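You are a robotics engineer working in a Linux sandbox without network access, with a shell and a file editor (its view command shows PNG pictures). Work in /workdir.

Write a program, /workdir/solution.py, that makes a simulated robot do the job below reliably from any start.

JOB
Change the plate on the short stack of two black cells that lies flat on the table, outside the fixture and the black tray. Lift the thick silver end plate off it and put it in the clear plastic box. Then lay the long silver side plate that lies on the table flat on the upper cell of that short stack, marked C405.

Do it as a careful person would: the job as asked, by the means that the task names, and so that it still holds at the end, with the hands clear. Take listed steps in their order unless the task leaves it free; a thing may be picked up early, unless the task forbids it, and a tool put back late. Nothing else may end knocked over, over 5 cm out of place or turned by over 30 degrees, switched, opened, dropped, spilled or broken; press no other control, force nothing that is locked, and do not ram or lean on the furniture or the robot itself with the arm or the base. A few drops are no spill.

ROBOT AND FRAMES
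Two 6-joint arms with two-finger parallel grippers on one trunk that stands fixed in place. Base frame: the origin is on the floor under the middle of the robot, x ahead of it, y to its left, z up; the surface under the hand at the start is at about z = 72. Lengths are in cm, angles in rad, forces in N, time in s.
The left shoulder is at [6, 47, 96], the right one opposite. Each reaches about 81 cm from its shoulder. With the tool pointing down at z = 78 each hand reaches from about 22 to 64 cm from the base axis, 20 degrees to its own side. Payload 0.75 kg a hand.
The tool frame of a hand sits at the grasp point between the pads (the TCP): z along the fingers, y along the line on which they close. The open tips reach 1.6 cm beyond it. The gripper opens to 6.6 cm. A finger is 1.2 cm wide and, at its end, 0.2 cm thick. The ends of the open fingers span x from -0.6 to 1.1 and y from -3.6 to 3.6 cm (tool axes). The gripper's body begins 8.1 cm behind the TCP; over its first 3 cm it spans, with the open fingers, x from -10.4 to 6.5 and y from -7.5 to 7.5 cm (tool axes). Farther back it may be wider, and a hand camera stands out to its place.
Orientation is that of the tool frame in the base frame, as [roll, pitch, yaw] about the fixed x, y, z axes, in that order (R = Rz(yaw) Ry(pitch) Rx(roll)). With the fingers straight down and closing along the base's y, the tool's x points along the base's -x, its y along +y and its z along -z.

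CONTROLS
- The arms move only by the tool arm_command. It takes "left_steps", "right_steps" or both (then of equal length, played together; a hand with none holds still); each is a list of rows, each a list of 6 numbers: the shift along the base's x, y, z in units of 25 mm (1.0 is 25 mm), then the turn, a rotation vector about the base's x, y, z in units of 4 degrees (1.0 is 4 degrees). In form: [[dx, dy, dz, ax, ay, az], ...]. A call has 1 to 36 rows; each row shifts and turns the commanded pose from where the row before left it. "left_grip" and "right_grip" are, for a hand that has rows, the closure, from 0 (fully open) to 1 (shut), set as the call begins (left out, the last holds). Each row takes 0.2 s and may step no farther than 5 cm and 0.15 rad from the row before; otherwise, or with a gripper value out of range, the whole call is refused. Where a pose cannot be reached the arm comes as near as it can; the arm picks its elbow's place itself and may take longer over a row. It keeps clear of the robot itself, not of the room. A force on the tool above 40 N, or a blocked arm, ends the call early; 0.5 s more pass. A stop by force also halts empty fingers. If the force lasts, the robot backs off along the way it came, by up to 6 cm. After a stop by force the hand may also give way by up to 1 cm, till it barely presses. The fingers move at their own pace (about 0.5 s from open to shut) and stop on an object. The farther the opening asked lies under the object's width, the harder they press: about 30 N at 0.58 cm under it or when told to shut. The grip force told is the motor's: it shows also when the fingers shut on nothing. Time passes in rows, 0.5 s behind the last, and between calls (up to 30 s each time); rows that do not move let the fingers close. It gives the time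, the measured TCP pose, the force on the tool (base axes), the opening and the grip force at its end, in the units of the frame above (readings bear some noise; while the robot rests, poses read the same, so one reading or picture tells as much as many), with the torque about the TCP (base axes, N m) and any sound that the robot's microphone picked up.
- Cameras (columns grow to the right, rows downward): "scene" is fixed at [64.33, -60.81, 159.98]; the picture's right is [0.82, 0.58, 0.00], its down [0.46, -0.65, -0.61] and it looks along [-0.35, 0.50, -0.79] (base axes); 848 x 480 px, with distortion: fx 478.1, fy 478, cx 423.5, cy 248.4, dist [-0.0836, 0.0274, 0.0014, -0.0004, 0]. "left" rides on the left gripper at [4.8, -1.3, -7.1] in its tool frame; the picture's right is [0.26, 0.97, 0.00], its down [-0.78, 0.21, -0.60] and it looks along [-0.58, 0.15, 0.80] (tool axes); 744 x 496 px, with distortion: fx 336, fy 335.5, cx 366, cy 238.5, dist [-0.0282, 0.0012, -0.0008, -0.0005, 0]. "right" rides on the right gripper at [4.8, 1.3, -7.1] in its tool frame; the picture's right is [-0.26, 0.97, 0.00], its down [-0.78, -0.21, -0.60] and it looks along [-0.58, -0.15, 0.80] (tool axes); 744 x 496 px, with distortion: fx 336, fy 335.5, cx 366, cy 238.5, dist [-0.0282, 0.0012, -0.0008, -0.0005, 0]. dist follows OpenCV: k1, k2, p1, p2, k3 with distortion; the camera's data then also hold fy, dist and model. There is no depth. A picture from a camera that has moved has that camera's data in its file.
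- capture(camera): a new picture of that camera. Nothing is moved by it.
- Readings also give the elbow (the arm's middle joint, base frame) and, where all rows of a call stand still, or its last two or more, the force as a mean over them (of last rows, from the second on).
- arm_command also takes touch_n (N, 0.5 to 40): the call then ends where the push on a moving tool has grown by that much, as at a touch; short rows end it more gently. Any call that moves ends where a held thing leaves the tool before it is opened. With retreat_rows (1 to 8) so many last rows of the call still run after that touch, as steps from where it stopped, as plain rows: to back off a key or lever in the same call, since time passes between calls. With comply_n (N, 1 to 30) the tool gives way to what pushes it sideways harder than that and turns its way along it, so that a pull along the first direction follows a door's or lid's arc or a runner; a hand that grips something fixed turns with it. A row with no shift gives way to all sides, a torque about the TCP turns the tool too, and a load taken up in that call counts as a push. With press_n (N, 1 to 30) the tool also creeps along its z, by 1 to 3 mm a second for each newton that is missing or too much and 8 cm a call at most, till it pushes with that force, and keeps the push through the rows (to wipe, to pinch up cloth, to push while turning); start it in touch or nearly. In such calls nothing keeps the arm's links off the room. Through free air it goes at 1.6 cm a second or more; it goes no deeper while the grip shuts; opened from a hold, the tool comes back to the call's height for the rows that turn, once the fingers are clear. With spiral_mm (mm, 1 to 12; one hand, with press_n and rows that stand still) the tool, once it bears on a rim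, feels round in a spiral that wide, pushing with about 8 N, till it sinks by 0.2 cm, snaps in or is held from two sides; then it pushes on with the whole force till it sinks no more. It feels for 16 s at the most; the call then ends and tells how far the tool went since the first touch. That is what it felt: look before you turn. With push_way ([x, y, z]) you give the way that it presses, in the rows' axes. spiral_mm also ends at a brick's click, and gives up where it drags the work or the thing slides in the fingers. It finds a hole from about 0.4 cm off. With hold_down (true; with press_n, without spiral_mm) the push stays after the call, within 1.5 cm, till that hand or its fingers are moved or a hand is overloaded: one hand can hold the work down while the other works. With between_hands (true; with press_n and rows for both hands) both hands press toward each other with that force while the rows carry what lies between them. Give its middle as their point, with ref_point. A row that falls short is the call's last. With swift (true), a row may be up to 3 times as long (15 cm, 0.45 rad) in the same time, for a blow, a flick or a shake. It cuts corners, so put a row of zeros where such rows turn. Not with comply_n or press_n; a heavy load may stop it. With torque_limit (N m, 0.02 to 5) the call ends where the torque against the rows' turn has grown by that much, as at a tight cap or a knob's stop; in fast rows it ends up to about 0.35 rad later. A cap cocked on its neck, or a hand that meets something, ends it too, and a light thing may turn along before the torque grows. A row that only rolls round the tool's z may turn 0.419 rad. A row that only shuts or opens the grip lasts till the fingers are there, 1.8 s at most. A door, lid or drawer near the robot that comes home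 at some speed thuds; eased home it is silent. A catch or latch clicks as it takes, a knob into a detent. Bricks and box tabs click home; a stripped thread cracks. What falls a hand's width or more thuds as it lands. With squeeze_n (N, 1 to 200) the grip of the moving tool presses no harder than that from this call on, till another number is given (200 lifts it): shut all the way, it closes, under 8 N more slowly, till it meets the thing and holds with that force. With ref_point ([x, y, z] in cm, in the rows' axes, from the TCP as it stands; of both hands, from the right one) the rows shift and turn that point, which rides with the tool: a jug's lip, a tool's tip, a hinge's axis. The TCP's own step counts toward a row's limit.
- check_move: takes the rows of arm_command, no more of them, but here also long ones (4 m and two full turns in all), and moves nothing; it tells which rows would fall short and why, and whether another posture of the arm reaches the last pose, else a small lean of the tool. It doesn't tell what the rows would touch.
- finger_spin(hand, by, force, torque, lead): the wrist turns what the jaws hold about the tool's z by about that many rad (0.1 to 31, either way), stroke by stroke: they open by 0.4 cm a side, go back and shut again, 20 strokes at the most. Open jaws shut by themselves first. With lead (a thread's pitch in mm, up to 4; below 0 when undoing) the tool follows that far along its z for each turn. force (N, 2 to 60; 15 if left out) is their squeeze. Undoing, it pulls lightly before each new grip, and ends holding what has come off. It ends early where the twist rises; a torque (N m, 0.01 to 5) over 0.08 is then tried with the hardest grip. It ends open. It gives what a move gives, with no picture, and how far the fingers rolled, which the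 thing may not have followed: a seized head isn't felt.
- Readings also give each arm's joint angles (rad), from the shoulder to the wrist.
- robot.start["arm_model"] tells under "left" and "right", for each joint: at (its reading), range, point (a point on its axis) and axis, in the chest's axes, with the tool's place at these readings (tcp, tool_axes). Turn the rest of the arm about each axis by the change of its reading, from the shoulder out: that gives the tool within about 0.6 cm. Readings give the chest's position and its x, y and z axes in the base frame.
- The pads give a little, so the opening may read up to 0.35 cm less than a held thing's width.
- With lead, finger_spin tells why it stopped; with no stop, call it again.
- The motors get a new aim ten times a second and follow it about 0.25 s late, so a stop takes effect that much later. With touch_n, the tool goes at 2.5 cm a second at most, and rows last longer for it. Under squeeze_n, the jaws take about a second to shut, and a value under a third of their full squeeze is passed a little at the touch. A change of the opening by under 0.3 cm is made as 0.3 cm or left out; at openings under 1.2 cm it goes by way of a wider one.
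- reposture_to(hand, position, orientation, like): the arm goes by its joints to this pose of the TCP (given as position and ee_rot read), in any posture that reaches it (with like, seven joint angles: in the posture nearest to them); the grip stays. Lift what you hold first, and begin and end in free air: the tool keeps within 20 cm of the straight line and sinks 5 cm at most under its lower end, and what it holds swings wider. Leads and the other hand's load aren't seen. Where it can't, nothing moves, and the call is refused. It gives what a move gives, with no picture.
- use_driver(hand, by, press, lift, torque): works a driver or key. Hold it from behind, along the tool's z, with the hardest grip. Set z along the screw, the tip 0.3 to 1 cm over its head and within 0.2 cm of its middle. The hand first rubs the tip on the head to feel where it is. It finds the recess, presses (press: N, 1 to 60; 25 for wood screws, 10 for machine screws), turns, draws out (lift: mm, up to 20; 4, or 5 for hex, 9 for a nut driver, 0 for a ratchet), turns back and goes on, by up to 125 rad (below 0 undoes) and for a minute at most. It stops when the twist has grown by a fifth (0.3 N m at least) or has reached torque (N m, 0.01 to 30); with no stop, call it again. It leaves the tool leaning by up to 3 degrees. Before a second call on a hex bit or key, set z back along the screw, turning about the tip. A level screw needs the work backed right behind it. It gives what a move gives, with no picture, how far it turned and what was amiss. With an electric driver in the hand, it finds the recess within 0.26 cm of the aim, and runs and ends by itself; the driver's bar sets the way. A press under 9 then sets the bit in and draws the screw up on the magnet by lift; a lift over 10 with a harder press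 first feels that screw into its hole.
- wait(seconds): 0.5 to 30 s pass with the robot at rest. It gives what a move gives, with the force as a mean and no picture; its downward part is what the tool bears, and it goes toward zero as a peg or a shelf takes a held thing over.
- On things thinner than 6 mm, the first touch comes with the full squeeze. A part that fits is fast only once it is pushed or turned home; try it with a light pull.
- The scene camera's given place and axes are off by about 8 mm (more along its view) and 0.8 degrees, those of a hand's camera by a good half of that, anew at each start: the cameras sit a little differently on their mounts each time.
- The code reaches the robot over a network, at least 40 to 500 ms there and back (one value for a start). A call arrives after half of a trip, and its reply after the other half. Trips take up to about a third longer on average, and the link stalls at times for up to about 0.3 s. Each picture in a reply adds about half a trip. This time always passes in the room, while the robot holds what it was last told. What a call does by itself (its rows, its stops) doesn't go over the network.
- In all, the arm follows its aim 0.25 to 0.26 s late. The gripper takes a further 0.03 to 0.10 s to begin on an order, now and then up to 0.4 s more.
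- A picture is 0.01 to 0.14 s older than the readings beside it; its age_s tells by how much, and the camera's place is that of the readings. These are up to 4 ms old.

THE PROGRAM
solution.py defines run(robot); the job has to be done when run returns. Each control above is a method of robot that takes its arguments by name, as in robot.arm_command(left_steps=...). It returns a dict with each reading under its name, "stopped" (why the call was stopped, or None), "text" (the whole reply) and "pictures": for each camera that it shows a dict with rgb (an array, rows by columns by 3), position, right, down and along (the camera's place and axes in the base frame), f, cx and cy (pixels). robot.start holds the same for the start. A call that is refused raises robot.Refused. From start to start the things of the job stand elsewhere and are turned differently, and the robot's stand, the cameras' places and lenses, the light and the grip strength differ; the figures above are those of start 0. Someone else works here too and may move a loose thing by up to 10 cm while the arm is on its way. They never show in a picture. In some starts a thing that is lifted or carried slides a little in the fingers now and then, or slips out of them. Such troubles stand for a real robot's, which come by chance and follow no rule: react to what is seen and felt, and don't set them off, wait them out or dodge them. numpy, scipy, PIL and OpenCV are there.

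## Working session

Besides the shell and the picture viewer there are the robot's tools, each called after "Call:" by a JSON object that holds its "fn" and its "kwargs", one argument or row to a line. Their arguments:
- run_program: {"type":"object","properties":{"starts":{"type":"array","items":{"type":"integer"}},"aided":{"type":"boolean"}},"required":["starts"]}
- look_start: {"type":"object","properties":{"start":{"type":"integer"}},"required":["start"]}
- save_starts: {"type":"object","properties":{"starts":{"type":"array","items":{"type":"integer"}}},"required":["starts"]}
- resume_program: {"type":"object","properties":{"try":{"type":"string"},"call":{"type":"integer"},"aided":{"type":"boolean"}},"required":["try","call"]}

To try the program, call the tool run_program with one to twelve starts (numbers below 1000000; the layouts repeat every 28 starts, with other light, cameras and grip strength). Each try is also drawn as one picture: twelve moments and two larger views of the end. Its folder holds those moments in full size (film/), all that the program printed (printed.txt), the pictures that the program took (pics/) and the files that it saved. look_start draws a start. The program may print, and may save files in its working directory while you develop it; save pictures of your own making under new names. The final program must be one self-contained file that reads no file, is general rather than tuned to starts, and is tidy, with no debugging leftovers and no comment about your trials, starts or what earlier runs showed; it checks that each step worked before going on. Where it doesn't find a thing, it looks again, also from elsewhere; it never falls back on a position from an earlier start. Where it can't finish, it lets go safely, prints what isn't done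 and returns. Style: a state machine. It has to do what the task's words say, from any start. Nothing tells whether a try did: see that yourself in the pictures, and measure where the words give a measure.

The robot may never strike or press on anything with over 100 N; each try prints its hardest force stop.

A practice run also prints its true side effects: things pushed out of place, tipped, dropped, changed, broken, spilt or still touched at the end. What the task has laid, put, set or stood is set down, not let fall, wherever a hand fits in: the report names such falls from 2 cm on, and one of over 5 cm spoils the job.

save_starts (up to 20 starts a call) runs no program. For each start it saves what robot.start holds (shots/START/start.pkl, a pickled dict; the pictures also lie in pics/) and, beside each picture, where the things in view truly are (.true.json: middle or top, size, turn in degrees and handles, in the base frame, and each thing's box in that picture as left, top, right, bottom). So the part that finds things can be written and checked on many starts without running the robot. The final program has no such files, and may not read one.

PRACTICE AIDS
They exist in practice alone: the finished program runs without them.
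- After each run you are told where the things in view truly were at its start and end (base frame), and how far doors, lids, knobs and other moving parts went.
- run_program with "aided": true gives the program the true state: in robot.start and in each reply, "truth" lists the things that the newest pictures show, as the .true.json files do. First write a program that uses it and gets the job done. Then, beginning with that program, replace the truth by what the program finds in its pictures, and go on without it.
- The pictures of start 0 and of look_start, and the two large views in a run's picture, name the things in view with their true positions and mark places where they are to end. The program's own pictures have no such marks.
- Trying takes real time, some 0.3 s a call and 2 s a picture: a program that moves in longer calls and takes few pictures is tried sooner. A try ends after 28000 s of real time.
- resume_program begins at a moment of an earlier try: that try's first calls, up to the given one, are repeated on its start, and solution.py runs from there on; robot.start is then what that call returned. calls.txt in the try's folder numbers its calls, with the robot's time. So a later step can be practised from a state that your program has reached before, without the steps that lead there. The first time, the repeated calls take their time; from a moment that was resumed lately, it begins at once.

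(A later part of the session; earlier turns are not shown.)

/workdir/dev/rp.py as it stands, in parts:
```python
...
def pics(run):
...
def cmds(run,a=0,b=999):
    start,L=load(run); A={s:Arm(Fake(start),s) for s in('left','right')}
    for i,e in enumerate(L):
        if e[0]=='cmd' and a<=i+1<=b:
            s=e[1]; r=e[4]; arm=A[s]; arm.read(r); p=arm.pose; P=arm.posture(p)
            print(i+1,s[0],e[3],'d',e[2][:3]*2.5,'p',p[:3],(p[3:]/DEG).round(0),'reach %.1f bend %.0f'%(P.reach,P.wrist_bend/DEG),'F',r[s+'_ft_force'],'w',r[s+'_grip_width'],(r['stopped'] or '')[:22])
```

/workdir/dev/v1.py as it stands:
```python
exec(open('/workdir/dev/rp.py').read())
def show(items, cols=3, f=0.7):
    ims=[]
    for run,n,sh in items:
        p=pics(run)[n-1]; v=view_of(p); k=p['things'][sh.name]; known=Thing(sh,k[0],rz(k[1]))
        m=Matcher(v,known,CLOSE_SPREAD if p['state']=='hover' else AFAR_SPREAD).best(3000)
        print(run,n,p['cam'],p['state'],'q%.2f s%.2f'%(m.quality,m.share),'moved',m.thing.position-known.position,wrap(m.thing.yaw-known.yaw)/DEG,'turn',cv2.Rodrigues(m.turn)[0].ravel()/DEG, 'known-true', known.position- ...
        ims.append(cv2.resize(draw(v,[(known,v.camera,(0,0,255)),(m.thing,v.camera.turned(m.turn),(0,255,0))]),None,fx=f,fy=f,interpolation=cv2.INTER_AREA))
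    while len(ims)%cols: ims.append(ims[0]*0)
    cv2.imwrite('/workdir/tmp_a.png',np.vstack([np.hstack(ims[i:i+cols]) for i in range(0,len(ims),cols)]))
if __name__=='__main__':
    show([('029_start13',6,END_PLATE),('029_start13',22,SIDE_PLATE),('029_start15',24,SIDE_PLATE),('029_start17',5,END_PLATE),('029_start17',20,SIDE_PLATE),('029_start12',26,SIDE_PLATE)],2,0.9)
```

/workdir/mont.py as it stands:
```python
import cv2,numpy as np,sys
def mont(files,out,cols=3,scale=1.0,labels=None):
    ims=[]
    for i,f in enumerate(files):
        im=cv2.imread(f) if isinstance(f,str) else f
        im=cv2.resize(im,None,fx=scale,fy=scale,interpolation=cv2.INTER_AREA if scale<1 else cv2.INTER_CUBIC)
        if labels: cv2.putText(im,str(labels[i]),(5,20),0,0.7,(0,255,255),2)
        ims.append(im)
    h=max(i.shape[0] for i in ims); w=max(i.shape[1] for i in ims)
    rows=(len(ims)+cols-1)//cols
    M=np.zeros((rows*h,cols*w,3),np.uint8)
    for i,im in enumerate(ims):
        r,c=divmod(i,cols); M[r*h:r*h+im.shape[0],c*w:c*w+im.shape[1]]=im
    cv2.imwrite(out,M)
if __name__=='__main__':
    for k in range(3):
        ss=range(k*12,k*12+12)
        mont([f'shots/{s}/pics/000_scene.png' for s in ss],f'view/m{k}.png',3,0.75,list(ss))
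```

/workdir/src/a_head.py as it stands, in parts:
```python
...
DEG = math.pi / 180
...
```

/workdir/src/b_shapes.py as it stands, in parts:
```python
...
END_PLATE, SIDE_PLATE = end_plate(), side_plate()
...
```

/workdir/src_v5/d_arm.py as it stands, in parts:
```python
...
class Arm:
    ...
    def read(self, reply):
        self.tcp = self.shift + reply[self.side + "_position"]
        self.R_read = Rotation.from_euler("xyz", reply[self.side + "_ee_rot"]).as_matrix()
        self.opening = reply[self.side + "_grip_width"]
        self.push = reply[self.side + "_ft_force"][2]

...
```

Call:
{"fn": "run_program", "kwargs": {
  "starts": [28,29,30,31,32,33,34,35,36,37,38,39],
  "aided": true
}}

```text
start 28: the program ran to its end; ended at 434 s after 184 calls; force stops 0; side effects: none; picture: runs/031_start28/film.png
truly, at the start (base frame, cm): end plate middle [54.7, -8.0, 82.0], turned -90.0 degrees; reject box middle [38.0, -30.0, 80.1], turned 0.0 degrees; side plate middle [34.0, 21.1, 72.8], turned 88.0 degrees; battery cell middle [53.0, -7.8, 78.7], turned 0.0 degrees; battery cell middle [53.0, -7.8, 74.2], turned 0.0 degrees
truly, at the end (base frame, cm): end plate middle [41.8, -33.3, 73.4], turned 1.0 degrees; reject box middle [41.2, -34.0, 80.1], turned 0.0 degrees; side plate middle [52.9, -7.8, 81.8], turned 174.0 degrees; battery cell middle [53.0, -7.8, 78.7], turned 0.0 degrees
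truly, parts that move: tall yellow clamp slides from 0 (shut) to 20 (open) mm: 0 at the start, 0 to 0 on the way, 0 at the end; short yellow clamp slides from 0 (shut) to 20 (open) mm: 0 at the start, 0 to 0 on the way, 0 at the end; near black pusher slides from 0 (shut) to 20 (open) mm: 0 at the start, 0 to 0 on the way, 0 at the end; far black pusher slides from 0 (shut) to 12 (open) mm: 0 at the start, 0 to 0 on the way, 0 at the end; red stop button slides from 0 (shut) to 8 (open) mm: 0 at the start, 0 to 0 on the way, 0 at the end; rear clamp switch turns from 0 (shut) to 90 (open) degrees: 0 at the start, 0 to 0 on the way, 0 at the end; front clamp switch turns from 0 (shut) to 90 (open) degrees: 0 at the start, 0 to 0 on the way, 0 at the end; side clamp switch turns from 0 (shut) to 90 (open) degrees: 0 at the start, 0 to 0 on the way, 0 at the end
Setback: the end plate isn't where it was.
Setback: the end plate isn't where it was.
Setback: the end plate isn't where it was.
Done: the end plate is in the box and the side plate lies on the stack.
calls 184 pics 38 t 433.0 cpu 100 legs 5

start 29: the program ran to its end; ended at 336 s after 134 calls; force stops 0; side effects: none; picture: runs/031_start29/film.png
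truly, at the start (base frame, cm): end plate middle [59.8, -3.0, 82.0], turned -90.0 degrees; reject box middle [38.5, -29.2, 80.1], turned -8.0 degrees; side plate middle [50.8, 22.9, 72.8], turned 130.0 degrees; battery cell middle [58.0, -2.8, 78.7], turned 0.0 degrees
truly, at the end (base frame, cm): end plate middle [39.2, -28.5, 73.4], turned 172.0 degrees; reject box middle [38.5, -29.2, 80.1], turned -8.0 degrees; side plate middle [57.7, -2.4, 81.8], turned 169.0 degrees; battery cell middle [58.0, -2.8, 78.7], turned 0.0 degrees
truly, parts that move: red stop button slides from 0 (shut) to 8 (open) mm: 0 at the start, 0 to 0 on the way, 0 at the end; rear clamp switch turns from 0 (shut) to 90 (open) degrees: 0 at the start, 0 to 0 on the way, 0 at the end; front clamp switch turns from 0 (shut) to 90 (open) degrees: 0 at the start, 0 to 0 on the way, 0 at the end; side clamp switch turns from 0 (shut) to 90 (open) degrees: 0 at the start, 0 to 0 on the way, 0 at the end; blue reset button slides from 0 (shut) to 4 (open) mm: -0 at the start, -0 to -0 on the way, -0 at the end; tall yellow clamp slides from 0 (shut) to 20 (open) mm: 0 at the start, 0 to 0 on the way, 0 at the end; short yellow clamp slides from 0 (shut) to 20 (open) mm: 0 at the start, 0 to 0 on the way, 0 at the end; near black pusher slides from 0 (shut) to 20 (open) mm: 0 at the start, 0 to 0 on the way, 0 at the end
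Setback: the side plate isn't under the hand.
Done: the end plate is in the box and the side plate lies on the stack.
calls 134 pics 24 t 335.5 cpu 61 legs 3

start 30: the program ran to its end; ended at 216 s after 105 calls; force stops 0; side effects: none; picture: runs/031_start30/film.png
truly, at the start (base frame, cm): end plate middle [59.8, -3.0, 82.0], turned -90.0 degrees; reject box middle [43.0, -25.0, 80.1], turned 0.0 degrees; side plate middle [49.6, 14.7, 72.8], turned 21.0 degrees; battery cell middle [58.0, -2.8, 78.7], turned 0.0 degrees
truly, at the end (base frame, cm): end plate middle [46.0, -24.8, 73.4], turned 179.0 degrees; reject box middle [43.0, -25.0, 80.1], turned 0.0 degrees; side plate middle [57.6, -3.1, 81.8], turned -14.0 degrees; battery cell middle [58.0, -2.8, 78.7], turned 0.0 degrees
truly, parts that move: tall yellow clamp slides from 0 (shut) to 20 (open) mm: 0 at the start, 0 to 0 on the way, 0 at the end; short yellow clamp slides from 0 (shut) to 20 (open) mm: 0 at the start, 0 to 0 on the way, 0 at the end; red stop button slides from 0 (shut) to 8 (open) mm: 0 at the start, 0 to 0 on the way, 0 at the end; near black pusher slides from 0 (shut) to 20 (open) mm: 0 at the start, 0 to 0 on the way, 0 at the end; rear clamp switch turns from 0 (shut) to 90 (open) degrees: 0 at the start, 0 to 0 on the way, 0 at the end; front clamp switch turns from 0 (shut) to 90 (open) degrees: 0 at the start, 0 to 0 on the way, 0 at the end; side clamp switch turns from 0 (shut) to 90 (open) degrees: 0 at the start, 0 to 0 on the way, 0 at the end
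Done: the end plate is in the box and the side plate lies on the stack.
calls 105 pics 19 t 215.6 cpu 46 legs 3

start 31: the program ran to its end; ended at 408 s after 182 calls; force stops 2, the hardest at 40 N; side effects: none; picture: runs/031_start31/film.png
truly, at the start (base frame, cm): end plate middle [59.8, 2.0, 82.0], turned -90.0 degrees; reject box middle [43.0, -20.0, 80.1], turned 0.0 degrees; side plate middle [51.3, 34.5, 72.8], turned 178.0 degrees; battery cell middle [58.0, 2.2, 78.7], turned 0.0 degrees
truly, at the end (base frame, cm): end plate middle [50.4, -24.5, 73.4], turned 1.0 degrees; reject box middle [49.9, -24.4, 80.1], turned 0.0 degrees; side plate middle [58.3, 1.9, 81.8], turned -5.0 degrees; battery cell middle [58.0, 2.2, 78.7], turned 0.0 degrees
truly, parts that move: red stop button slides from 0 (shut) to 8 (open) mm: 0 at the start, 0 to 0 on the way, 0 at the end; rear clamp switch turns from 0 (shut) to 90 (open) degrees: 0 at the start, 0 to 0 on the way, 0 at the end; tall yellow clamp slides from 0 (shut) to 20 (open) mm: 0 at the start, 0 to 0 on the way, 0 at the end; short yellow clamp slides from 0 (shut) to 20 (open) mm: 0 at the start, 0 to 0 on the way, 0 at the end; near black pusher slides from 0 (shut) to 20 (open) mm: 0 at the start, 0 to 0 on the way, 0 at the end; front clamp switch turns from 0 (shut) to 90 (open) degrees: 0 at the start, 0 to 0 on the way, 0 at the end; side clamp switch turns from 0 (shut) to 90 (open) degrees: 0 at the start, 0 to 0 on the way, 0 at the end; blue reset button slides from 0 (shut) to 4 (open) mm: -0 at the start, -0 to -0 on the way, -0 at the end
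   STOP 79 stopped in row 1 (right hand): the force on the tool passed its limit at 40 N (the reading
   STOP 83 stopped in row 6 (right hand): the force on the tool passed its limit at 40 N (the reading
Done: the end plate is in the box and the side plate lies on the stack.
calls 182 pics 32 t 407.2 cpu 79 legs 5

start 32: the program ran to its end; ended at 240 s after 112 calls; force stops 1, the hardest at 40 N; side effects: none; picture: runs/031_start32/film.png
truly, at the start (base frame, cm): end plate middle [54.8, -3.0, 82.0], turned -90.0 degrees; reject box middle [38.0, -25.0, 80.1], turned 0.0 degrees; side plate middle [54.1, 15.3, 72.8], turned 3.0 degrees; battery cell middle [53.0, -2.8, 78.7], turned 0.0 degrees; battery cell middle [53.0, -2.8, 74.2], turned 0.0 degrees
truly, at the end (base frame, cm): end plate middle [38.1, -24.1, 73.4], turned 4.0 degrees; reject box middle [38.0, -25.0, 80.1], turned 0.0 degrees; side plate middle [53.1, -2.1, 81.8], turned -4.0 degrees; battery cell middle [53.0, -2.8, 78.7], turned 0.0 degrees
truly, parts that move: red stop button slides from 0 (shut) to 8 (open) mm: 0 at the start, 0 to 0 on the way, 0 at the end; console power switch turns from 0 (shut) to 90 (open) degrees: 90 at the start, 90 to 90 on the way, 90 at the end; rear clamp switch turns from 0 (shut) to 90 (open) degrees: 0 at the start, 0 to 0 on the way, 0 at the end; front clamp switch turns from 0 (shut) to 90 (open) degrees: 0 at the start, 0 to 0 on the way, 0 at the end; side clamp switch turns from 0 (shut) to 90 (open) degrees: 0 at the start, 0 to 0 on the way, 0 at the end; tall yellow clamp slides from 0 (shut) to 20 (open) mm: 0 at the start, 0 to 0 on the way, 0 at the end; short yellow clamp slides from 0 (shut) to 20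 (open) mm: 0 at the start, 0 to 0 on the way, 0 at the end; near black pusher slides from 0 (shut) to 20 (open) mm: 0 at the start, 0 to 0 on the way, 0 at the end
   STOP 48 stopped in row 15 (right hand): the force on the tool passed its limit at 40 N (the readin
Done: the end plate is in the box and the side plate lies on the stack.
calls 112 pics 20 t 239.3 cpu 49 legs 3

start 33: the program ran to its end; ended at 368 s after 165 calls; force stops 0; side effects: none; picture: runs/031_start33/film.png
truly, at the start (base frame, cm): end plate middle [59.8, -3.0, 82.0], turned -90.0 degrees; reject box middle [34.8, -26.6, 80.1], turned -89.0 degrees; side plate middle [37.8, 24.3, 72.8], turned -102.0 degrees; battery cell middle [58.0, -2.8, 78.7], turned 0.0 degrees
truly, at the end (base frame, cm): end plate middle [34.2, -26.3, 73.4], turned 91.0 degrees; reject box middle [34.8, -26.6, 80.1], turned -89.0 degrees; side plate middle [57.7, -2.1, 81.8], turned -9.0 degrees; battery cell middle [58.1, -2.8, 78.7], turned 0.0 degrees
truly, parts that move: tall yellow clamp slides from 0 (shut) to 20 (open) mm: 0 at the start, 0 to 0 on the way, 0 at the end; short yellow clamp slides from 0 (shut) to 20 (open) mm: 0 at the start, 0 to 0 on the way, 0 at the end; near black pusher slides from 0 (shut) to 20 (open) mm: 0 at the start, 0 to 0 on the way, 0 at the end; red stop button slides from 0 (shut) to 8 (open) mm: 0 at the start, 0 to 0 on the way, 0 at the end; rear clamp switch turns from 0 (shut) to 90 (open) degrees: 0 at the start, 0 to 0 on the way, 0 at the end; front clamp switch turns from 0 (shut) to 90 (open) degrees: 0 at the start, 0 to 0 on the way, 0 at the end; side clamp switch turns from 0 (shut) to 90 (open) degrees: 0 at the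 start, 0 to 0 on the way, 0 at the end; blue reset button slides from 0 (shut) to 4 (open) mm: -0 at the start, -0 to -0 on the way, -0 at the end
   STOP 55 stopped in row 20 (right hand): the held thing left the tool; the commanded pose is now th
Setback: the part slipped out of the fingers.
Done: the end plate is in the box and the side plate lies on the stack.
calls 165 pics 30 t 367.4 cpu 71 legs 5

start 34: the program ran to its end; ended at 277 s after 130 calls; force stops 1, the hardest at 40 N; side effects: none; picture: runs/031_start34/film.png
truly, at the start (base frame, cm): end plate middle [59.8, -8.0, 82.0], turned -90.0 degrees; reject box middle [43.0, -30.0, 80.1], turned 0.0 degrees; side plate middle [39.1, 17.2, 72.8], turned -122.0 degrees; battery cell middle [58.0, -7.8, 78.7], turned 0.0 degrees
truly, at the end (base frame, cm): end plate middle [43.9, -30.4, 73.4], turned 178.0 degrees; reject box middle [43.0, -30.0, 80.1], turned 0.0 degrees; side plate middle [57.8, -9.3, 81.8], turned -170.0 degrees; battery cell middle [58.0, -7.8, 78.7], turned 0.0 degrees
truly, parts that move: red stop button slides from 0 (shut) to 8 (open) mm: 0 at the start, 0 to 0 on the way, 0 at the end; rear clamp switch turns from 0 (shut) to 90 (open) degrees: 0 at the start, 0 to 0 on the way, 0 at the end; front clamp switch turns from 0 (shut) to 90 (open) degrees: 0 at the start, 0 to 0 on the way, 0 at the end; side clamp switch turns from 0 (shut) to 90 (open) degrees: 0 at the start, 0 to 0 on the way, 0 at the end; blue reset button slides from 0 (shut) to 4 (open) mm: -0 at the start, -0 to -0 on the way, -0 at the end; tall yellow clamp slides from 0 (shut) to 20 (open) mm: 0 at the start, 0 to 0 on the way, 0 at the end; short yellow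 clamp slides from 0 (shut) to 20 (open) mm: 0 at the start, 0 to 0 on the way, 0 at the end; near black pusher slides from 0 (shut) to 20 (open) mm: 0 at the start, 0 to 0 on the way, 0 at the end
   STOP 86 stopped in row 1 (left hand): the force on the tool passed its limit at 40 N (the readings
Setback: the fingers missed the side plate.
Done: the end plate is in the box and the side plate lies on the stack.
calls 130 pics 23 t 276.6 cpu 57 legs 4

start 35: the program ran to its end; ended at 235 s after 118 calls; force stops 0; side effects: none; picture: runs/031_start35/film.png
truly, at the start (base frame, cm): end plate middle [54.8, -8.0, 82.0], turned -90.0 degrees; reject box middle [38.0, -30.0, 80.1], turned 0.0 degrees; side plate middle [37.3, 14.3, 72.8], turned 127.0 degrees; battery cell middle [53.0, -7.8, 78.7], turned 0.0 degrees; battery cell middle [53.0, -7.8, 74.2], turned 0.0 degrees
truly, at the end (base frame, cm): end plate middle [48.0, -30.4, 73.4], turned 177.0 degrees; reject box middle [45.3, -29.8, 80.1], turned 0.0 degrees; side plate middle [53.3, -8.4, 81.8], turned 6.0 degrees; battery cell middle [53.0, -7.8, 78.7], turned 0.0 degrees
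truly, parts that move: red stop button slides from 0 (shut) to 8 (open) mm: 0 at the start, 0 to 0 on the way, 0 at the end; rear clamp switch turns from 0 (shut) to 90 (open) degrees: 0 at the start, 0 to 0 on the way, 0 at the end; front clamp switch turns from 0 (shut) to 90 (open) degrees: 0 at the start, 0 to 0 on the way, 0 at the end; side clamp switch turns from 0 (shut) to 90 (open) degrees: 0 at the start, 0 to 0 on the way, 0 at the end; blue reset button slides from 0 (shut) to 4 (open) mm: -0 at the start, -0 to -0 on the way, -0 at the end; tall yellow clamp slides from 0 (shut) to 20 (open) mm: 0 at the start, 0 to 0 on the way, 0 at the end; short yellow clamp slides from 0 (shut) to 20 (open) mm: 0 at the start, 0 to 0 on the way, 0 at the end; near black pusher slides from 0 (shut) to 20 (open) mm: 0 at the start, 0 to 0 on the way, 0 at the end
Done: the end plate is in the box and the side plate lies on the stack.
calls 118 pics 21 t 235.4 cpu 48 legs 3

start 36: the program ran to its end; ended at 405 s after 155 calls; force stops 0; side effects: none; picture: runs/031_start36/film.png
truly, at the start (base frame, cm): end plate middle [54.8, -8.0, 82.0], turned -90.0 degrees; reject box middle [38.0, -30.0, 80.1], turned 0.0 degrees; side plate middle [48.5, 23.9, 72.8], turned 137.0 degrees; battery cell middle [53.0, -7.8, 78.7], turned 0.0 degrees; battery cell middle [53.0, -7.8, 74.2], turned 0.0 degrees
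truly, at the end (base frame, cm): end plate middle [37.6, -29.8, 73.4], turned 1.0 degrees; reject box middle [38.0, -30.0, 80.1], turned 0.0 degrees; side plate middle [53.0, -6.1, 81.8], turned -176.0 degrees; battery cell middle [53.0, -7.8, 78.7], turned 0.0 degrees
truly, parts that move: tall yellow clamp slides from 0 (shut) to 20 (open) mm: 0 at the start, 0 to 0 on the way, 0 at the end; short yellow clamp slides from 0 (shut) to 20 (open) mm: 0 at the start, 0 to 0 on the way, 0 at the end; near black pusher slides from 0 (shut) to 20 (open) mm: 0 at the start, 0 to 0 on the way, 0 at the end; red stop button slides from 0 (shut) to 8 (open) mm: 0 at the start, 0 to 0 on the way, 0 at the end; rear clamp switch turns from 0 (shut) to 90 (open) degrees: 0 at the start, 0 to 0 on the way, 0 at the end; front clamp switch turns from 0 (shut) to 90 (open) degrees: 0 at the start, 0 to 0 on the way, 0 at the end; side clamp switch turns from 0 (shut) to 90 (open) degrees: 0 at the start, 0 to 0 on the way, 0 at the end; blue reset button slides from 0 (shut) to 4 (open) mm: -0 at the start, -0 to -0 on the way, -0 at the end
Setback: the end plate isn't under the hand.
Setback: the end plate isn't under the hand.
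Done: the end plate is in the box and the side plate lies on the stack.
calls 155 pics 29 t 403.8 cpu 73 legs 3

start 37: the program ran to its end; ended at 402 s after 176 calls; force stops 0; side effects: none; picture: runs/031_start37/film.png
truly, at the start (base frame, cm): end plate middle [54.8, -3.0, 82.0], turned -90.0 degrees; reject box middle [38.0, -25.0, 80.1], turned 0.0 degrees; side plate middle [35.4, 29.7, 72.8], turned 153.0 degrees; battery cell middle [53.0, -2.8, 78.7], turned 0.0 degrees; battery cell middle [53.0, -2.8, 74.2], turned 0.0 degrees
truly, at the end (base frame, cm): end plate middle [38.7, -24.3, 73.4], turned -177.0 degrees; reject box middle [38.0, -25.0, 80.1], turned 0.0 degrees; side plate middle [53.1, -2.6, 81.8], turned -4.0 degrees; battery cell middle [53.0, -2.8, 78.7], turned 0.0 degrees
truly, parts that move: tall yellow clamp slides from 0 (shut) to 20 (open) mm: 0 at the start, 0 to 0 on the way, 0 at the end; short yellow clamp slides from 0 (shut) to 20 (open) mm: 0 at the start, 0 to 0 on the way, 0 at the end; near black pusher slides from 0 (shut) to 20 (open) mm: 0 at the start, 0 to 0 on the way, 0 at the end; red stop button slides from 0 (shut) to 8 (open) mm: 0 at the start, 0 to 0 on the way, 0 at the end; rear clamp switch turns from 0 (shut) to 90 (open) degrees: 0 at the start, 0 to 0 on the way, 0 at the end; front clamp switch turns from 0 (shut) to 90 (open) degrees: 0 at the start, 0 to 0 on the way, 0 at the end; side clamp switch turns from 0 (shut) to 90 (open) degrees: 0 at the start, 0 to 0 on the way, 0 at the end; blue reset button slides from 0 (shut) to 4 (open) mm: -0 at the start, -0 to -0 on the way, -0 at the end
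Setback: the end plate isn't under the hand.
Done: the end plate is in the box and the side plate lies on the stack.
calls 176 pics 33 t 401.4 cpu 78 legs 5

start 38: the program ran to its end; ended at 250 s after 107 calls; force stops 0; side effects: none; picture: runs/031_start38/film.png
truly, at the start (base frame, cm): end plate middle [54.8, -3.0, 82.0], turned -90.0 degrees; reject box middle [38.0, -25.0, 80.1], turned 0.0 degrees; side plate middle [51.2, 24.1, 72.8], turned -171.0 degrees; battery cell middle [53.0, -2.8, 78.7], turned 0.0 degrees; battery cell middle [53.0, -2.8, 74.2], turned 0.0 degrees
truly, at the end (base frame, cm): end plate middle [38.4, -25.1, 73.4], turned -2.0 degrees; reject box middle [38.0, -25.0, 80.1], turned 0.0 degrees; side plate middle [53.2, -3.1, 81.8], turned 176.0 degrees; battery cell middle [53.0, -2.8, 78.7], turned 0.0 degrees
truly, parts that move: tall yellow clamp slides from 0 (shut) to 20 (open) mm: 0 at the start, 0 to 0 on the way, 0 at the end; short yellow clamp slides from 0 (shut) to 20 (open) mm: 0 at the start, 0 to 0 on the way, 0 at the end; near black pusher slides from 0 (shut) to 20 (open) mm: 0 at the start, 0 to 0 on the way, 0 at the end; red stop button slides from 0 (shut) to 8 (open) mm: 0 at the start, 0 to 0 on the way, 0 at the end; rear clamp switch turns from 0 (shut) to 90 (open) degrees: 0 at the start, 0 to 0 on the way, 0 at the end; front clamp switch turns from 0 (shut) to 90 (open) degrees: 0 at the start, 0 to 0 on the way, 0 at the end; side clamp switch turns from 0 (shut) to 90 (open) degrees: 0 at the start, 0 to 0 on the way, 0 at the end; console power switch turns from 0 (shut) to 90 (open) degrees: 90 at the start, 90 to 90 on the way, 90 at the end
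Done: the end plate is in the box and the side plate lies on the stack.
calls 107 pics 19 t 248.9 cpu 46 legs 3

start 39: the program ran to its end; ended at 400 s after 177 calls; force stops 0; side effects: none; picture: runs/031_start39/film.png
truly, at the start (base frame, cm): end plate middle [49.8, -3.0, 82.0], turned -90.0 degrees; reject box middle [35.4, -29.0, 80.1], turned -10.0 degrees; side plate middle [34.6, 20.1, 72.8], turned -49.0 degrees; battery cell middle [48.0, -2.8, 78.7], turned 0.0 degrees; battery cell middle [48.0, -2.8, 74.2], turned 0.0 degrees
truly, at the end (base frame, cm): end plate middle [35.5, -28.6, 73.4], turned -9.0 degrees; reject box middle [35.4, -29.0, 80.1], turned -10.0 degrees; side plate middle [48.3, -3.1, 81.8], turned 2.0 degrees; battery cell middle [48.0, -2.8, 78.7], turned 0.0 degrees
truly, parts that move: console power switch turns from 0 (shut) to 90 (open) degrees: 90 at the start, 90 to 90 on the way, 90 at the end; red stop button slides from 0 (shut) to 8 (open) mm: 0 at the start, 0 to 0 on the way, 0 at the end; rear clamp switch turns from 0 (shut) to 90 (open) degrees: 0 at the start, 0 to 0 on the way, 0 at the end; front clamp switch turns from 0 (shut) to 90 (open) degrees: 0 at the start, 0 to 0 on the way, 0 at the end; tall yellow clamp slides from 0 (shut) to 20 (open) mm: 0 at the start, 0 to 0 on the way, 0 at the end; short yellow clamp slides from 0 (shut) to 20 (open) mm: 0 at the start, 0 to 0 on the way, 0 at the end; near black pusher slides from 0 (shut) to 20 (open) mm: 0 at the start, 0 to 0 on the way, 0 at the end; side clamp switch turns from 0 (shut) to 90 (open) degrees: 0 at the start, 0 to 0 on the way, 0 at the end
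Setback: the side plate isn't under the hand.
Setback: the side plate isn't under the hand.
Setback: the side plate isn't under the hand.
Setback: the side plate isn't under the hand.
Done: the end plate is in the box and the side plate lies on the stack.
calls 177 pics 38 t 399.4 cpu 104 legs 3
```

```bash
cd /workdir; for s in 28 36 39 37 29; do echo "== $s"; cat runs/031_start$s/diag.txt | grep -v "shift\|recover\|survey" | grep -B7 "where it was\|under the hand" | grep -v " box \| stack " | cut -c1-140; done
```

```text
== 28
    #6 side plate q0.71 s1.00 err [ 1.9 -1.  -1. ] -0
[choose] call 27 t 63
    plan right c1.3 carry grip [0.3 0. ] pick [53.3 -7.6 81.5] [70. 25.  0.] place [ 42.2 -34.8  72.9] [180.  25.   0.] reach [54.3 45.2]
[approach] call 27 t 63
    #7 end plate q0.50 s0.44 err [ 3.2 -0.  -9.1] -1
    #8 end plate NONE q0.28
Setback: the end plate isn't where it was.
--
    #9 side plate q0.71 s1.00 err [ 1.9 -1.  -1. ] -1
[choose] call 35 t 86
    plan right c1.3 carry grip [0.3 0. ] pick [53.4 -7.6 81.5] [71. 25.  0.] place [ 42.2 -34.8  72.9] [180.  25.   0.] reach [54.4 45.2]
[approach] call 35 t 86
    #10 end plate q0.50 s0.46 err [ 3.2 -0.1 -8.8] -1
    #11 end plate NONE q0.26
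Setback: the end plate isn't where it was.
--
    #17 side plate q0.71 s1.00 err [ 1.9 -1.  -0.9] -0
[choose] call 65 t 159
    plan right c0.7 carry grip [0.1 0. ] pick [50.4 -9.1 81.5] [59. 15. -0.] place [ 43.7 -34.8  72.9] [-0. 15.  0.] reach [54.4 35.2]
[approach] call 65 t 159
    #18 end plate q0.52 s0.46 err [ 2.9 -0.2 -7.9] -1
    #19 end plate q0.53 s0.89 err [ 0.9 -0.7 -0.1] -0
Setback: the end plate isn't where it was.
== 36
    plan right c3.6 draw grip [5.8 5.6] pick [48.3 -5.1 81.5] [91. 35.  0.] place [45.3 -1.2 81.5] [81. 35.  0.] reach [53.3 52. ]
[approach] call 8 t 18
    #3 end plate q0.47 s0.69 err [-1.  -1.  -0.9] 1
    #4 end plate q0.48 s0.82 err [ 1.  -1.  -0.2] -6
[hover] call 13 t 31
    #5 end plate q0.41 s0.40 err [ 0.3 -2.2  0.4] 1
    #6 end plate NONE q0.37
Setback: the end plate isn't under the hand.
--
[choose] call 23 t 61
    plan right c3.3 draw grip [6.  5.6] pick [48.2 -4.2 81.5] [91. 40. -0.] place [48.5 -0.6 81.5] [71. 40.  0.] reach [54.2 53.3]
[approach] call 23 t 61
    #8 end plate q0.44 s0.64 err [-1.  -0.6 -1.2] 0
    #9 end plate q0.51 s0.74 err [-2.1 -2.1 -0.3] 1
[hover] call 27 t 70
    #10 end plate NONE q0.38
Setback: the end plate isn't under the hand.
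== 39
[choose] call 80 t 167
    plan left c0.2 carry grip [-0.4 -5.3] pick [47.3 28.4 72.2] [31. 40.  0.] place [48.   3.3 81.2] [ 0. 40.  0.] reach [41.4 53.9]
[approach] call 80 t 167
    #15 side plate q0.67 s0.51 err [-0.9 -0.1 -2. ] 0
    #16 side plate q0.70 s1.00 err [-0.3  1.   0.2] 2
[hover] call 84 t 178
    #17 side plate NONE q0.39
Setback: the side plate isn't under the hand.
--
[choose] call 94 t 204
    plan left c0.6 carry grip [-1.6  5.3] pick [45.7 27.4 72.2] [31. 25. -0.] place [46.5  3.4 81.2] [-5. 25.  0.] reach [41.4 54.3]
[approach] call 94 t 204
    #19 side plate q0.67 s0.51 err [-1.  -0.1 -2.1] 0
    #20 side plate q0.71 s0.94 err [-0.6  0.3  0. ] -0
[hover] call 98 t 216
    #21 side plate NONE q0.41
Setback: the side plate isn't under the hand.
--
[choose] call 108 t 241
    plan left c0.1 carry grip [0.4 5.3] pick [47.3 28.4 72.2] [31. 35.  0.] place [48.   3.3 81.2] [ 0. 35.  0.] reach [41.2 54. ]
[approach] call 108 t 241
    #23 side plate q0.67 s0.51 err [-1.  -0.1 -2.2] 0
    #24 side plate q0.69 s0.95 err [-0.6  0.5  0. ] 0
[hover] call 112 t 252
    #25 side plate NONE q0.39
Setback: the side plate isn't under the hand.
--
    plan left c0.6 carry grip [-1.6  5.3] pick [45.6 27.4 72.2] [31. 35.  0.] place [46.   3.3 81.2] [ 0. 35.  0.] reach [40.6 53. ]
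[approach] call 122 t 279
    #27 side plate q0.67 s0.53 err [-0.9 -0.1 -1.8] 0
    #28 side plate q0.70 s0.96 err [-0.6  0.5 -0.1] 0
[hover] call 126 t 290
    #29 side plate q0.41 s0.40 err [ 1.2 -0.6 -0.7] -4
    #30 side plate NONE q0.39
Setback: the side plate isn't under the hand.
== 37
[choose] call 30 t 66
    plan left c2.8 draw grip [8.3 2.6] pick [49.6  9.7 81.5] [-7. 20.  0.] place [48.1  8.9 81.5] [-17.  20.   0.] reach [52.6 51.6]
[approach] call 30 t 66
    #7 end plate q0.52 s0.99 err [ 0.4  1.  -0.4] 0
    #8 end plate q0.63 s0.86 err [ 0.2  0.5 -0. ] -1
[hover] call 34 t 76
    #9 end plate NONE q0.39
Setback: the end plate isn't under the hand.
== 29
[choose] call 74 t 177
    plan left c2.9 carry grip [ 1.6 -5.3] pick [53.7 26.3 72.2] [-49.  45.   0.] place [56.8  2.4 81.2] [-10.  45.   0.] reach [40.2 55.7]
[approach] call 74 t 177
    #15 side plate q0.65 s1.00 err [-0.4 -1.7 -1. ] 1
    #16 side plate q0.53 s0.87 err [-0.1  0.   0.3] 1
[hover] call 80 t 197
    #17 side plate q0.60 s0.64 err [ 1.1 -0.4  0.1] 2
Setback: the side plate isn't under the hand.
```

```bash
cd /workdir; for s in 31 34; do echo "== $s"; cat runs/031_start$s/diag.txt | grep -B10 -A8 "STOP" | cut -c1-140; done; python3 -c "
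exec(open('/workdir/dev/rp.py').read())
cmds('031_start31',74,86); cmds('031_start34',80,90)"
```

```text
== 31
    plan right c0.3 carry grip [0.5 0. ] pick [34.5  4.1 72.5] [16. 30. -0.] place [ 39.9 -19.9  72.9] [-180.   30.    0.] reach [52.1 51.8]
[approach] call 62 t 141
    #13 end plate q0.45 s1.00 err [-1.5  0.4  1.1] 0
    #14 end plate q0.59 s1.00 err [ 0.4  0.3 -0.7] 3
    shift [-2.7  0.8  0.7] twist [-0.2 -0.2  2.7] 
[hover] call 66 t 152
    #15 end plate q0.52 s0.47 err [-2.4  0.6 -0.3] 0
    shift [-2.2  0.5  0.9] twist [-0.8  1.1  3.1] 
[grasp] call 70 t 167
    lowered: off [0.4 0.8 0.7] [0.4 1.8 0.7]
   STOP 79 stopped in row 1 (right hand): the force on the tool passed its limit at 40 N (the reading
    shut 0.57
    #16 end plate q0.42 s0.47 err [0.3 0.9 2.2] -1
    route ['[ 41.7 -19.8  77.6] [ 0. 25.  0.]'] 3 from [32.   2.  74.7] [26. 25.  0.] R 49.4
[lift] call 81 t 184
   STOP 83 stopped in row 6 (right hand): the force on the tool passed its limit at 40 N (the reading
[carry] call 85 t 193
[aim] call 88 t 202
    shift [-2.2  0.1  0.9] twist [-0.8  1.1  3.1] 
    load q0.47 err [-1.6  0.1  1. ] -0 true tilt 4
    #17 box q0.57 s0.75 err [-1.5  0.5  1. ] -0
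    route ['[ 48.6 -24.2  77.6] [-1. 25.  0.]'] 2 from [ 41.8 -20.2  96.8] [ 0. 26.  0.] R 44.2
[carry] call 89 t 202
[aim] call 90 t 206
== 34
    plan left c4.9 carry grip [ 0.4 -5.3] pick [43.5 13.3 72.2] [58. -0.  0.] place [39.  13.8 72.2] [105.   0.   0.] reach [50.3 46.1]
[approach] call 68 t 138
    #14 side plate q0.67 s1.00 err [-0.2 -1.2  0.4] -0
    #15 side plate q0.59 s1.00 err [-0.1 -0.1  0.7] 0
    shift [-0.3 -1.2 -0.7] twist [0.5 0.4 0.4] 
[hover] call 72 t 150
    #16 side plate q0.62 s0.46 err [-0.6 -0.6 -0.1] -0
    shift [-0.3 -0.5 -0.5] twist [0.6 0.7 0.4] 
[grasp] call 75 t 161
    lowered: off [-0.  -0.  -0.5] [-0.2 -0.   0.2]
   STOP 86 stopped in row 1 (left hand): the force on the tool passed its limit at 40 N (the readings
    shut 0.0
Setback: the fingers missed the side plate.
[recover] call 87 t 175
[survey] call 90 t 180
    #17 end plate q0.41 s1.00 err [-0.5 -1.6  0.1] -2
    #17 stack q0.61 s1.00 err [-0.3 -1.7  0.1] -0
    #17 box q0.47 s0.86 err [-0.6 -2.2  0.6] -0
    #17 side plate q0.58 s1.00 err [-0.3 -1.2  0.5] -0
74 r 1 d [ 0.1  0.1 -0.6] p [36.74  3.79 72.51] [20. 26. -2.] reach 53.7 bend 45 F [-0.1, -1.4, 5.7] w 3.61 
75 r 1 d [-0.06 -0.17 -0.6 ] p [36.75  3.83 72.29] [20. 27. -2.] reach 53.6 bend 44 F [-6.0, -17.1, 7.4] w 3.61 
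76 r 1 d [ 0.   0.  -0.6] p [36.78  3.87 72.28] [20. 27. -2.] reach 53.6 bend 44 F [-9.3, -15.6, 15.3] w 3.63 
77 r 1 d [ 0.   0.  -0.6] p [36.93  4.14 72.29] [20. 27. -2.] reach 53.7 bend 44 F [-7.1, -13.5, 19.0] w 3.65 
78 r 1 d [ 0.   0.  -0.6] p [37.12  4.42 72.29] [20. 28. -2.] reach 53.8 bend 43 F [-9.0, -15.5, 23.6] w 3.67 
79 r 4 d [0. 0. 0.] p [37.12  4.55 72.3 ] [20. 28. -2.] reach 53.9 bend 43 F [-2.6, -4.5, 0.0] w 2.86 stopped in row 1 (righ
80 r 4 d [0. 0. 0.] p [37.27  4.42 72.28] [20. 28. -2.] reach 53.8 bend 43 F [6.2, 15.6, 0.2] w 0.57 
82 r 7 d [0. 0. 3.] p [36.74  3.65 72.37] [21. 26. -4.] reach 53.7 bend 45 F [9.2, 18.6, -16.5] w 0.57 
83 r 7 d [-2.48 -2.18  3.41] p [35.54  2.25 72.59] [25. 24. -4.] reach 52.1 bend 43 F [-9.1, -19.1, 1.3] w 0.57 stopped in row 6 (righ
84 r 3 d [0.  0.  2.5] p [35.26  1.6  72.56] [25. 23. -6.] reach 52.1 bend 45 F [4.2, 8.4, -14.9] w 0.57 
85 r 3 d [-1.07 -0.23  1.23] p [34.28  1.35 73.64] [30. 25. -2.] reach 49.5 bend 35 F [9.1, 19.5, -15.9] w 0.57 
86 r 14 d [-0.11 -0.05 21.05] p [34.52  2.65 94.27] [30. 26. -2.] reach 53.7 bend 63 F [1.3, 4.6, -14.4] w 0.57 
80 l 1 d [-0.08  0.06 -0.6 ] p [43.93 13.81 73.86] [58.  1.  0.] reach 50.4 bend 56 F [-3.5, 3.8, 5.2] w 3.2 
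81 l 1 d [-0.12  0.1  -0.6 ] p [43.93 13.81 73.32] [58.  1.  0.] reach 50.4 bend 55 F [-0.8, 1.3, 4.4] w 3.2 
82 l 1 d [-0.12  0.1  -0.6 ] p [43.96 13.75 72.87] [58.  1.  0.] reach 50.4 bend 54 F [4.1, -3.6, 5.9] w 3.2 
83 l 1 d [-0.14  0.15 -0.6 ] p [43.9  13.8  72.55] [58.  1. -0.] reach 50.3 bend 54 F [-1.9, 1.6, 8.7] w 3.16 
84 l 1 d [-0.08  0.1  -0.6 ] p [43.7  13.94 72.23] [58.  1.  0.] reach 50.3 bend 54 F [-9.9, 10.2, 11.5] w 3.16 
85 l 1 d [ 0.1  -0.03 -0.6 ] p [43.76 13.9  72.22] [58.  1.  1.] reach 50.4 bend 54 F [-18.6, 16.0, 21.2] w 3.22 
86 l 4 d [0. 0. 0.] p [43.74 13.87 72.24] [58.  1.  1.] reach 50.5 bend 55 F [-9.5, 8.4, 0.8] w 1.4 stopped in row 1 (left
87 l 4 d [0. 0. 0.] p [43.86 13.79 72.22] [58.  1.  0.] reach 50.5 bend 54 F [4.7, -5.7, 0.2] w 0.0 
88 l 4 d [0. 0. 0.] p [43.88 13.78 72.22] [58.  1.  0.] reach 50.5 bend 54 F [4.4, -4.4, 0.7] w 1.4 
89 l 5 d [-0.14  0.12  6.5 ] p [43.33 14.25 77.24] [58.  1.  2.] reach 50.5 bend 62 F [4.7, -5.1, -9.0] w 1.4 
90 l 4 d [0. 0. 0.] p [43.31 14.25 77.31] [58.  1.  2.] reach 50.5 bend 62 F [4.1, -3.2, -7.9] w 6.58 
```

```bash
cd /workdir; python3 - <<'EOF'
exec(open('/workdir/dev/v1.py').read().split("if __name__")[0])
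for p in pics('031_start34')[13:18]: print(p['n'],p['cam'],p['state'],p['T'][SIDE_PLATE].position,p['T'][SIDE_PLATE].yaw/DEG)
show([('031_start39',17,SIDE_PLATE),('031_start39',21,SIDE_PLATE),('031_start39',29,SIDE_PLATE),('031_start36',5,END_PLATE),('031_start36',10,END_PLATE),('031_start37',9,END_PLATE)],2,0.9)
EOF
```

```text
14 scene approach [39.1 17.2 72. ] -121.99999999999999
15 left approach [39.1 17.2 72. ] -121.99999999999999
16 left hover [39.4 15.8 72. ] -121.99999999999999
17 scene survey [42.3  8.  72. ] -130.0
18 scene approach [42.3  8.  72. ] -130.0
031_start39 17 left hover q0.39 s0.40 moved [-0.68 -1.88  0.21] -3.725594786120098 turn [ 2.27 -1.22 -0.  ] known-true [-0.63  0.43  0.  ]
031_start39 21 left hover q0.41 s0.40 moved [ 1.9  -0.87 -1.02] -3.707815823621616 turn [-0.65 -1.42 -0.  ] known-true [-0.68  0.47  0.  ]
031_start39 29 left hover q0.41 s0.40 moved [ 1.77 -1.03 -0.75] -4.343212028856626 turn [-0.62 -2.34  0.  ] known-true [-0.62  0.45  0.  ]
031_start36 5 right hover q0.48 s0.40 moved [ 1.55 -0.21  0.46] 0.6297046728902462 turn [-1.11 -1.91 -0.  ] known-true [-0.95 -2.02  0.  ]
031_start36 10 right hover q0.45 s0.40 moved [1.16 0.03 0.46] 0.565455172652348 turn [-1.47 -1.12  0.  ] known-true [-0.9 -2.   0. ]
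031_start37 9 left hover q0.39 s0.40 moved [ 0.07 -0.24  0.31] 1.674417277964686 turn [-1.54 -0.78 -0.  ] known-true [0.43 0.76 0.  ]
```

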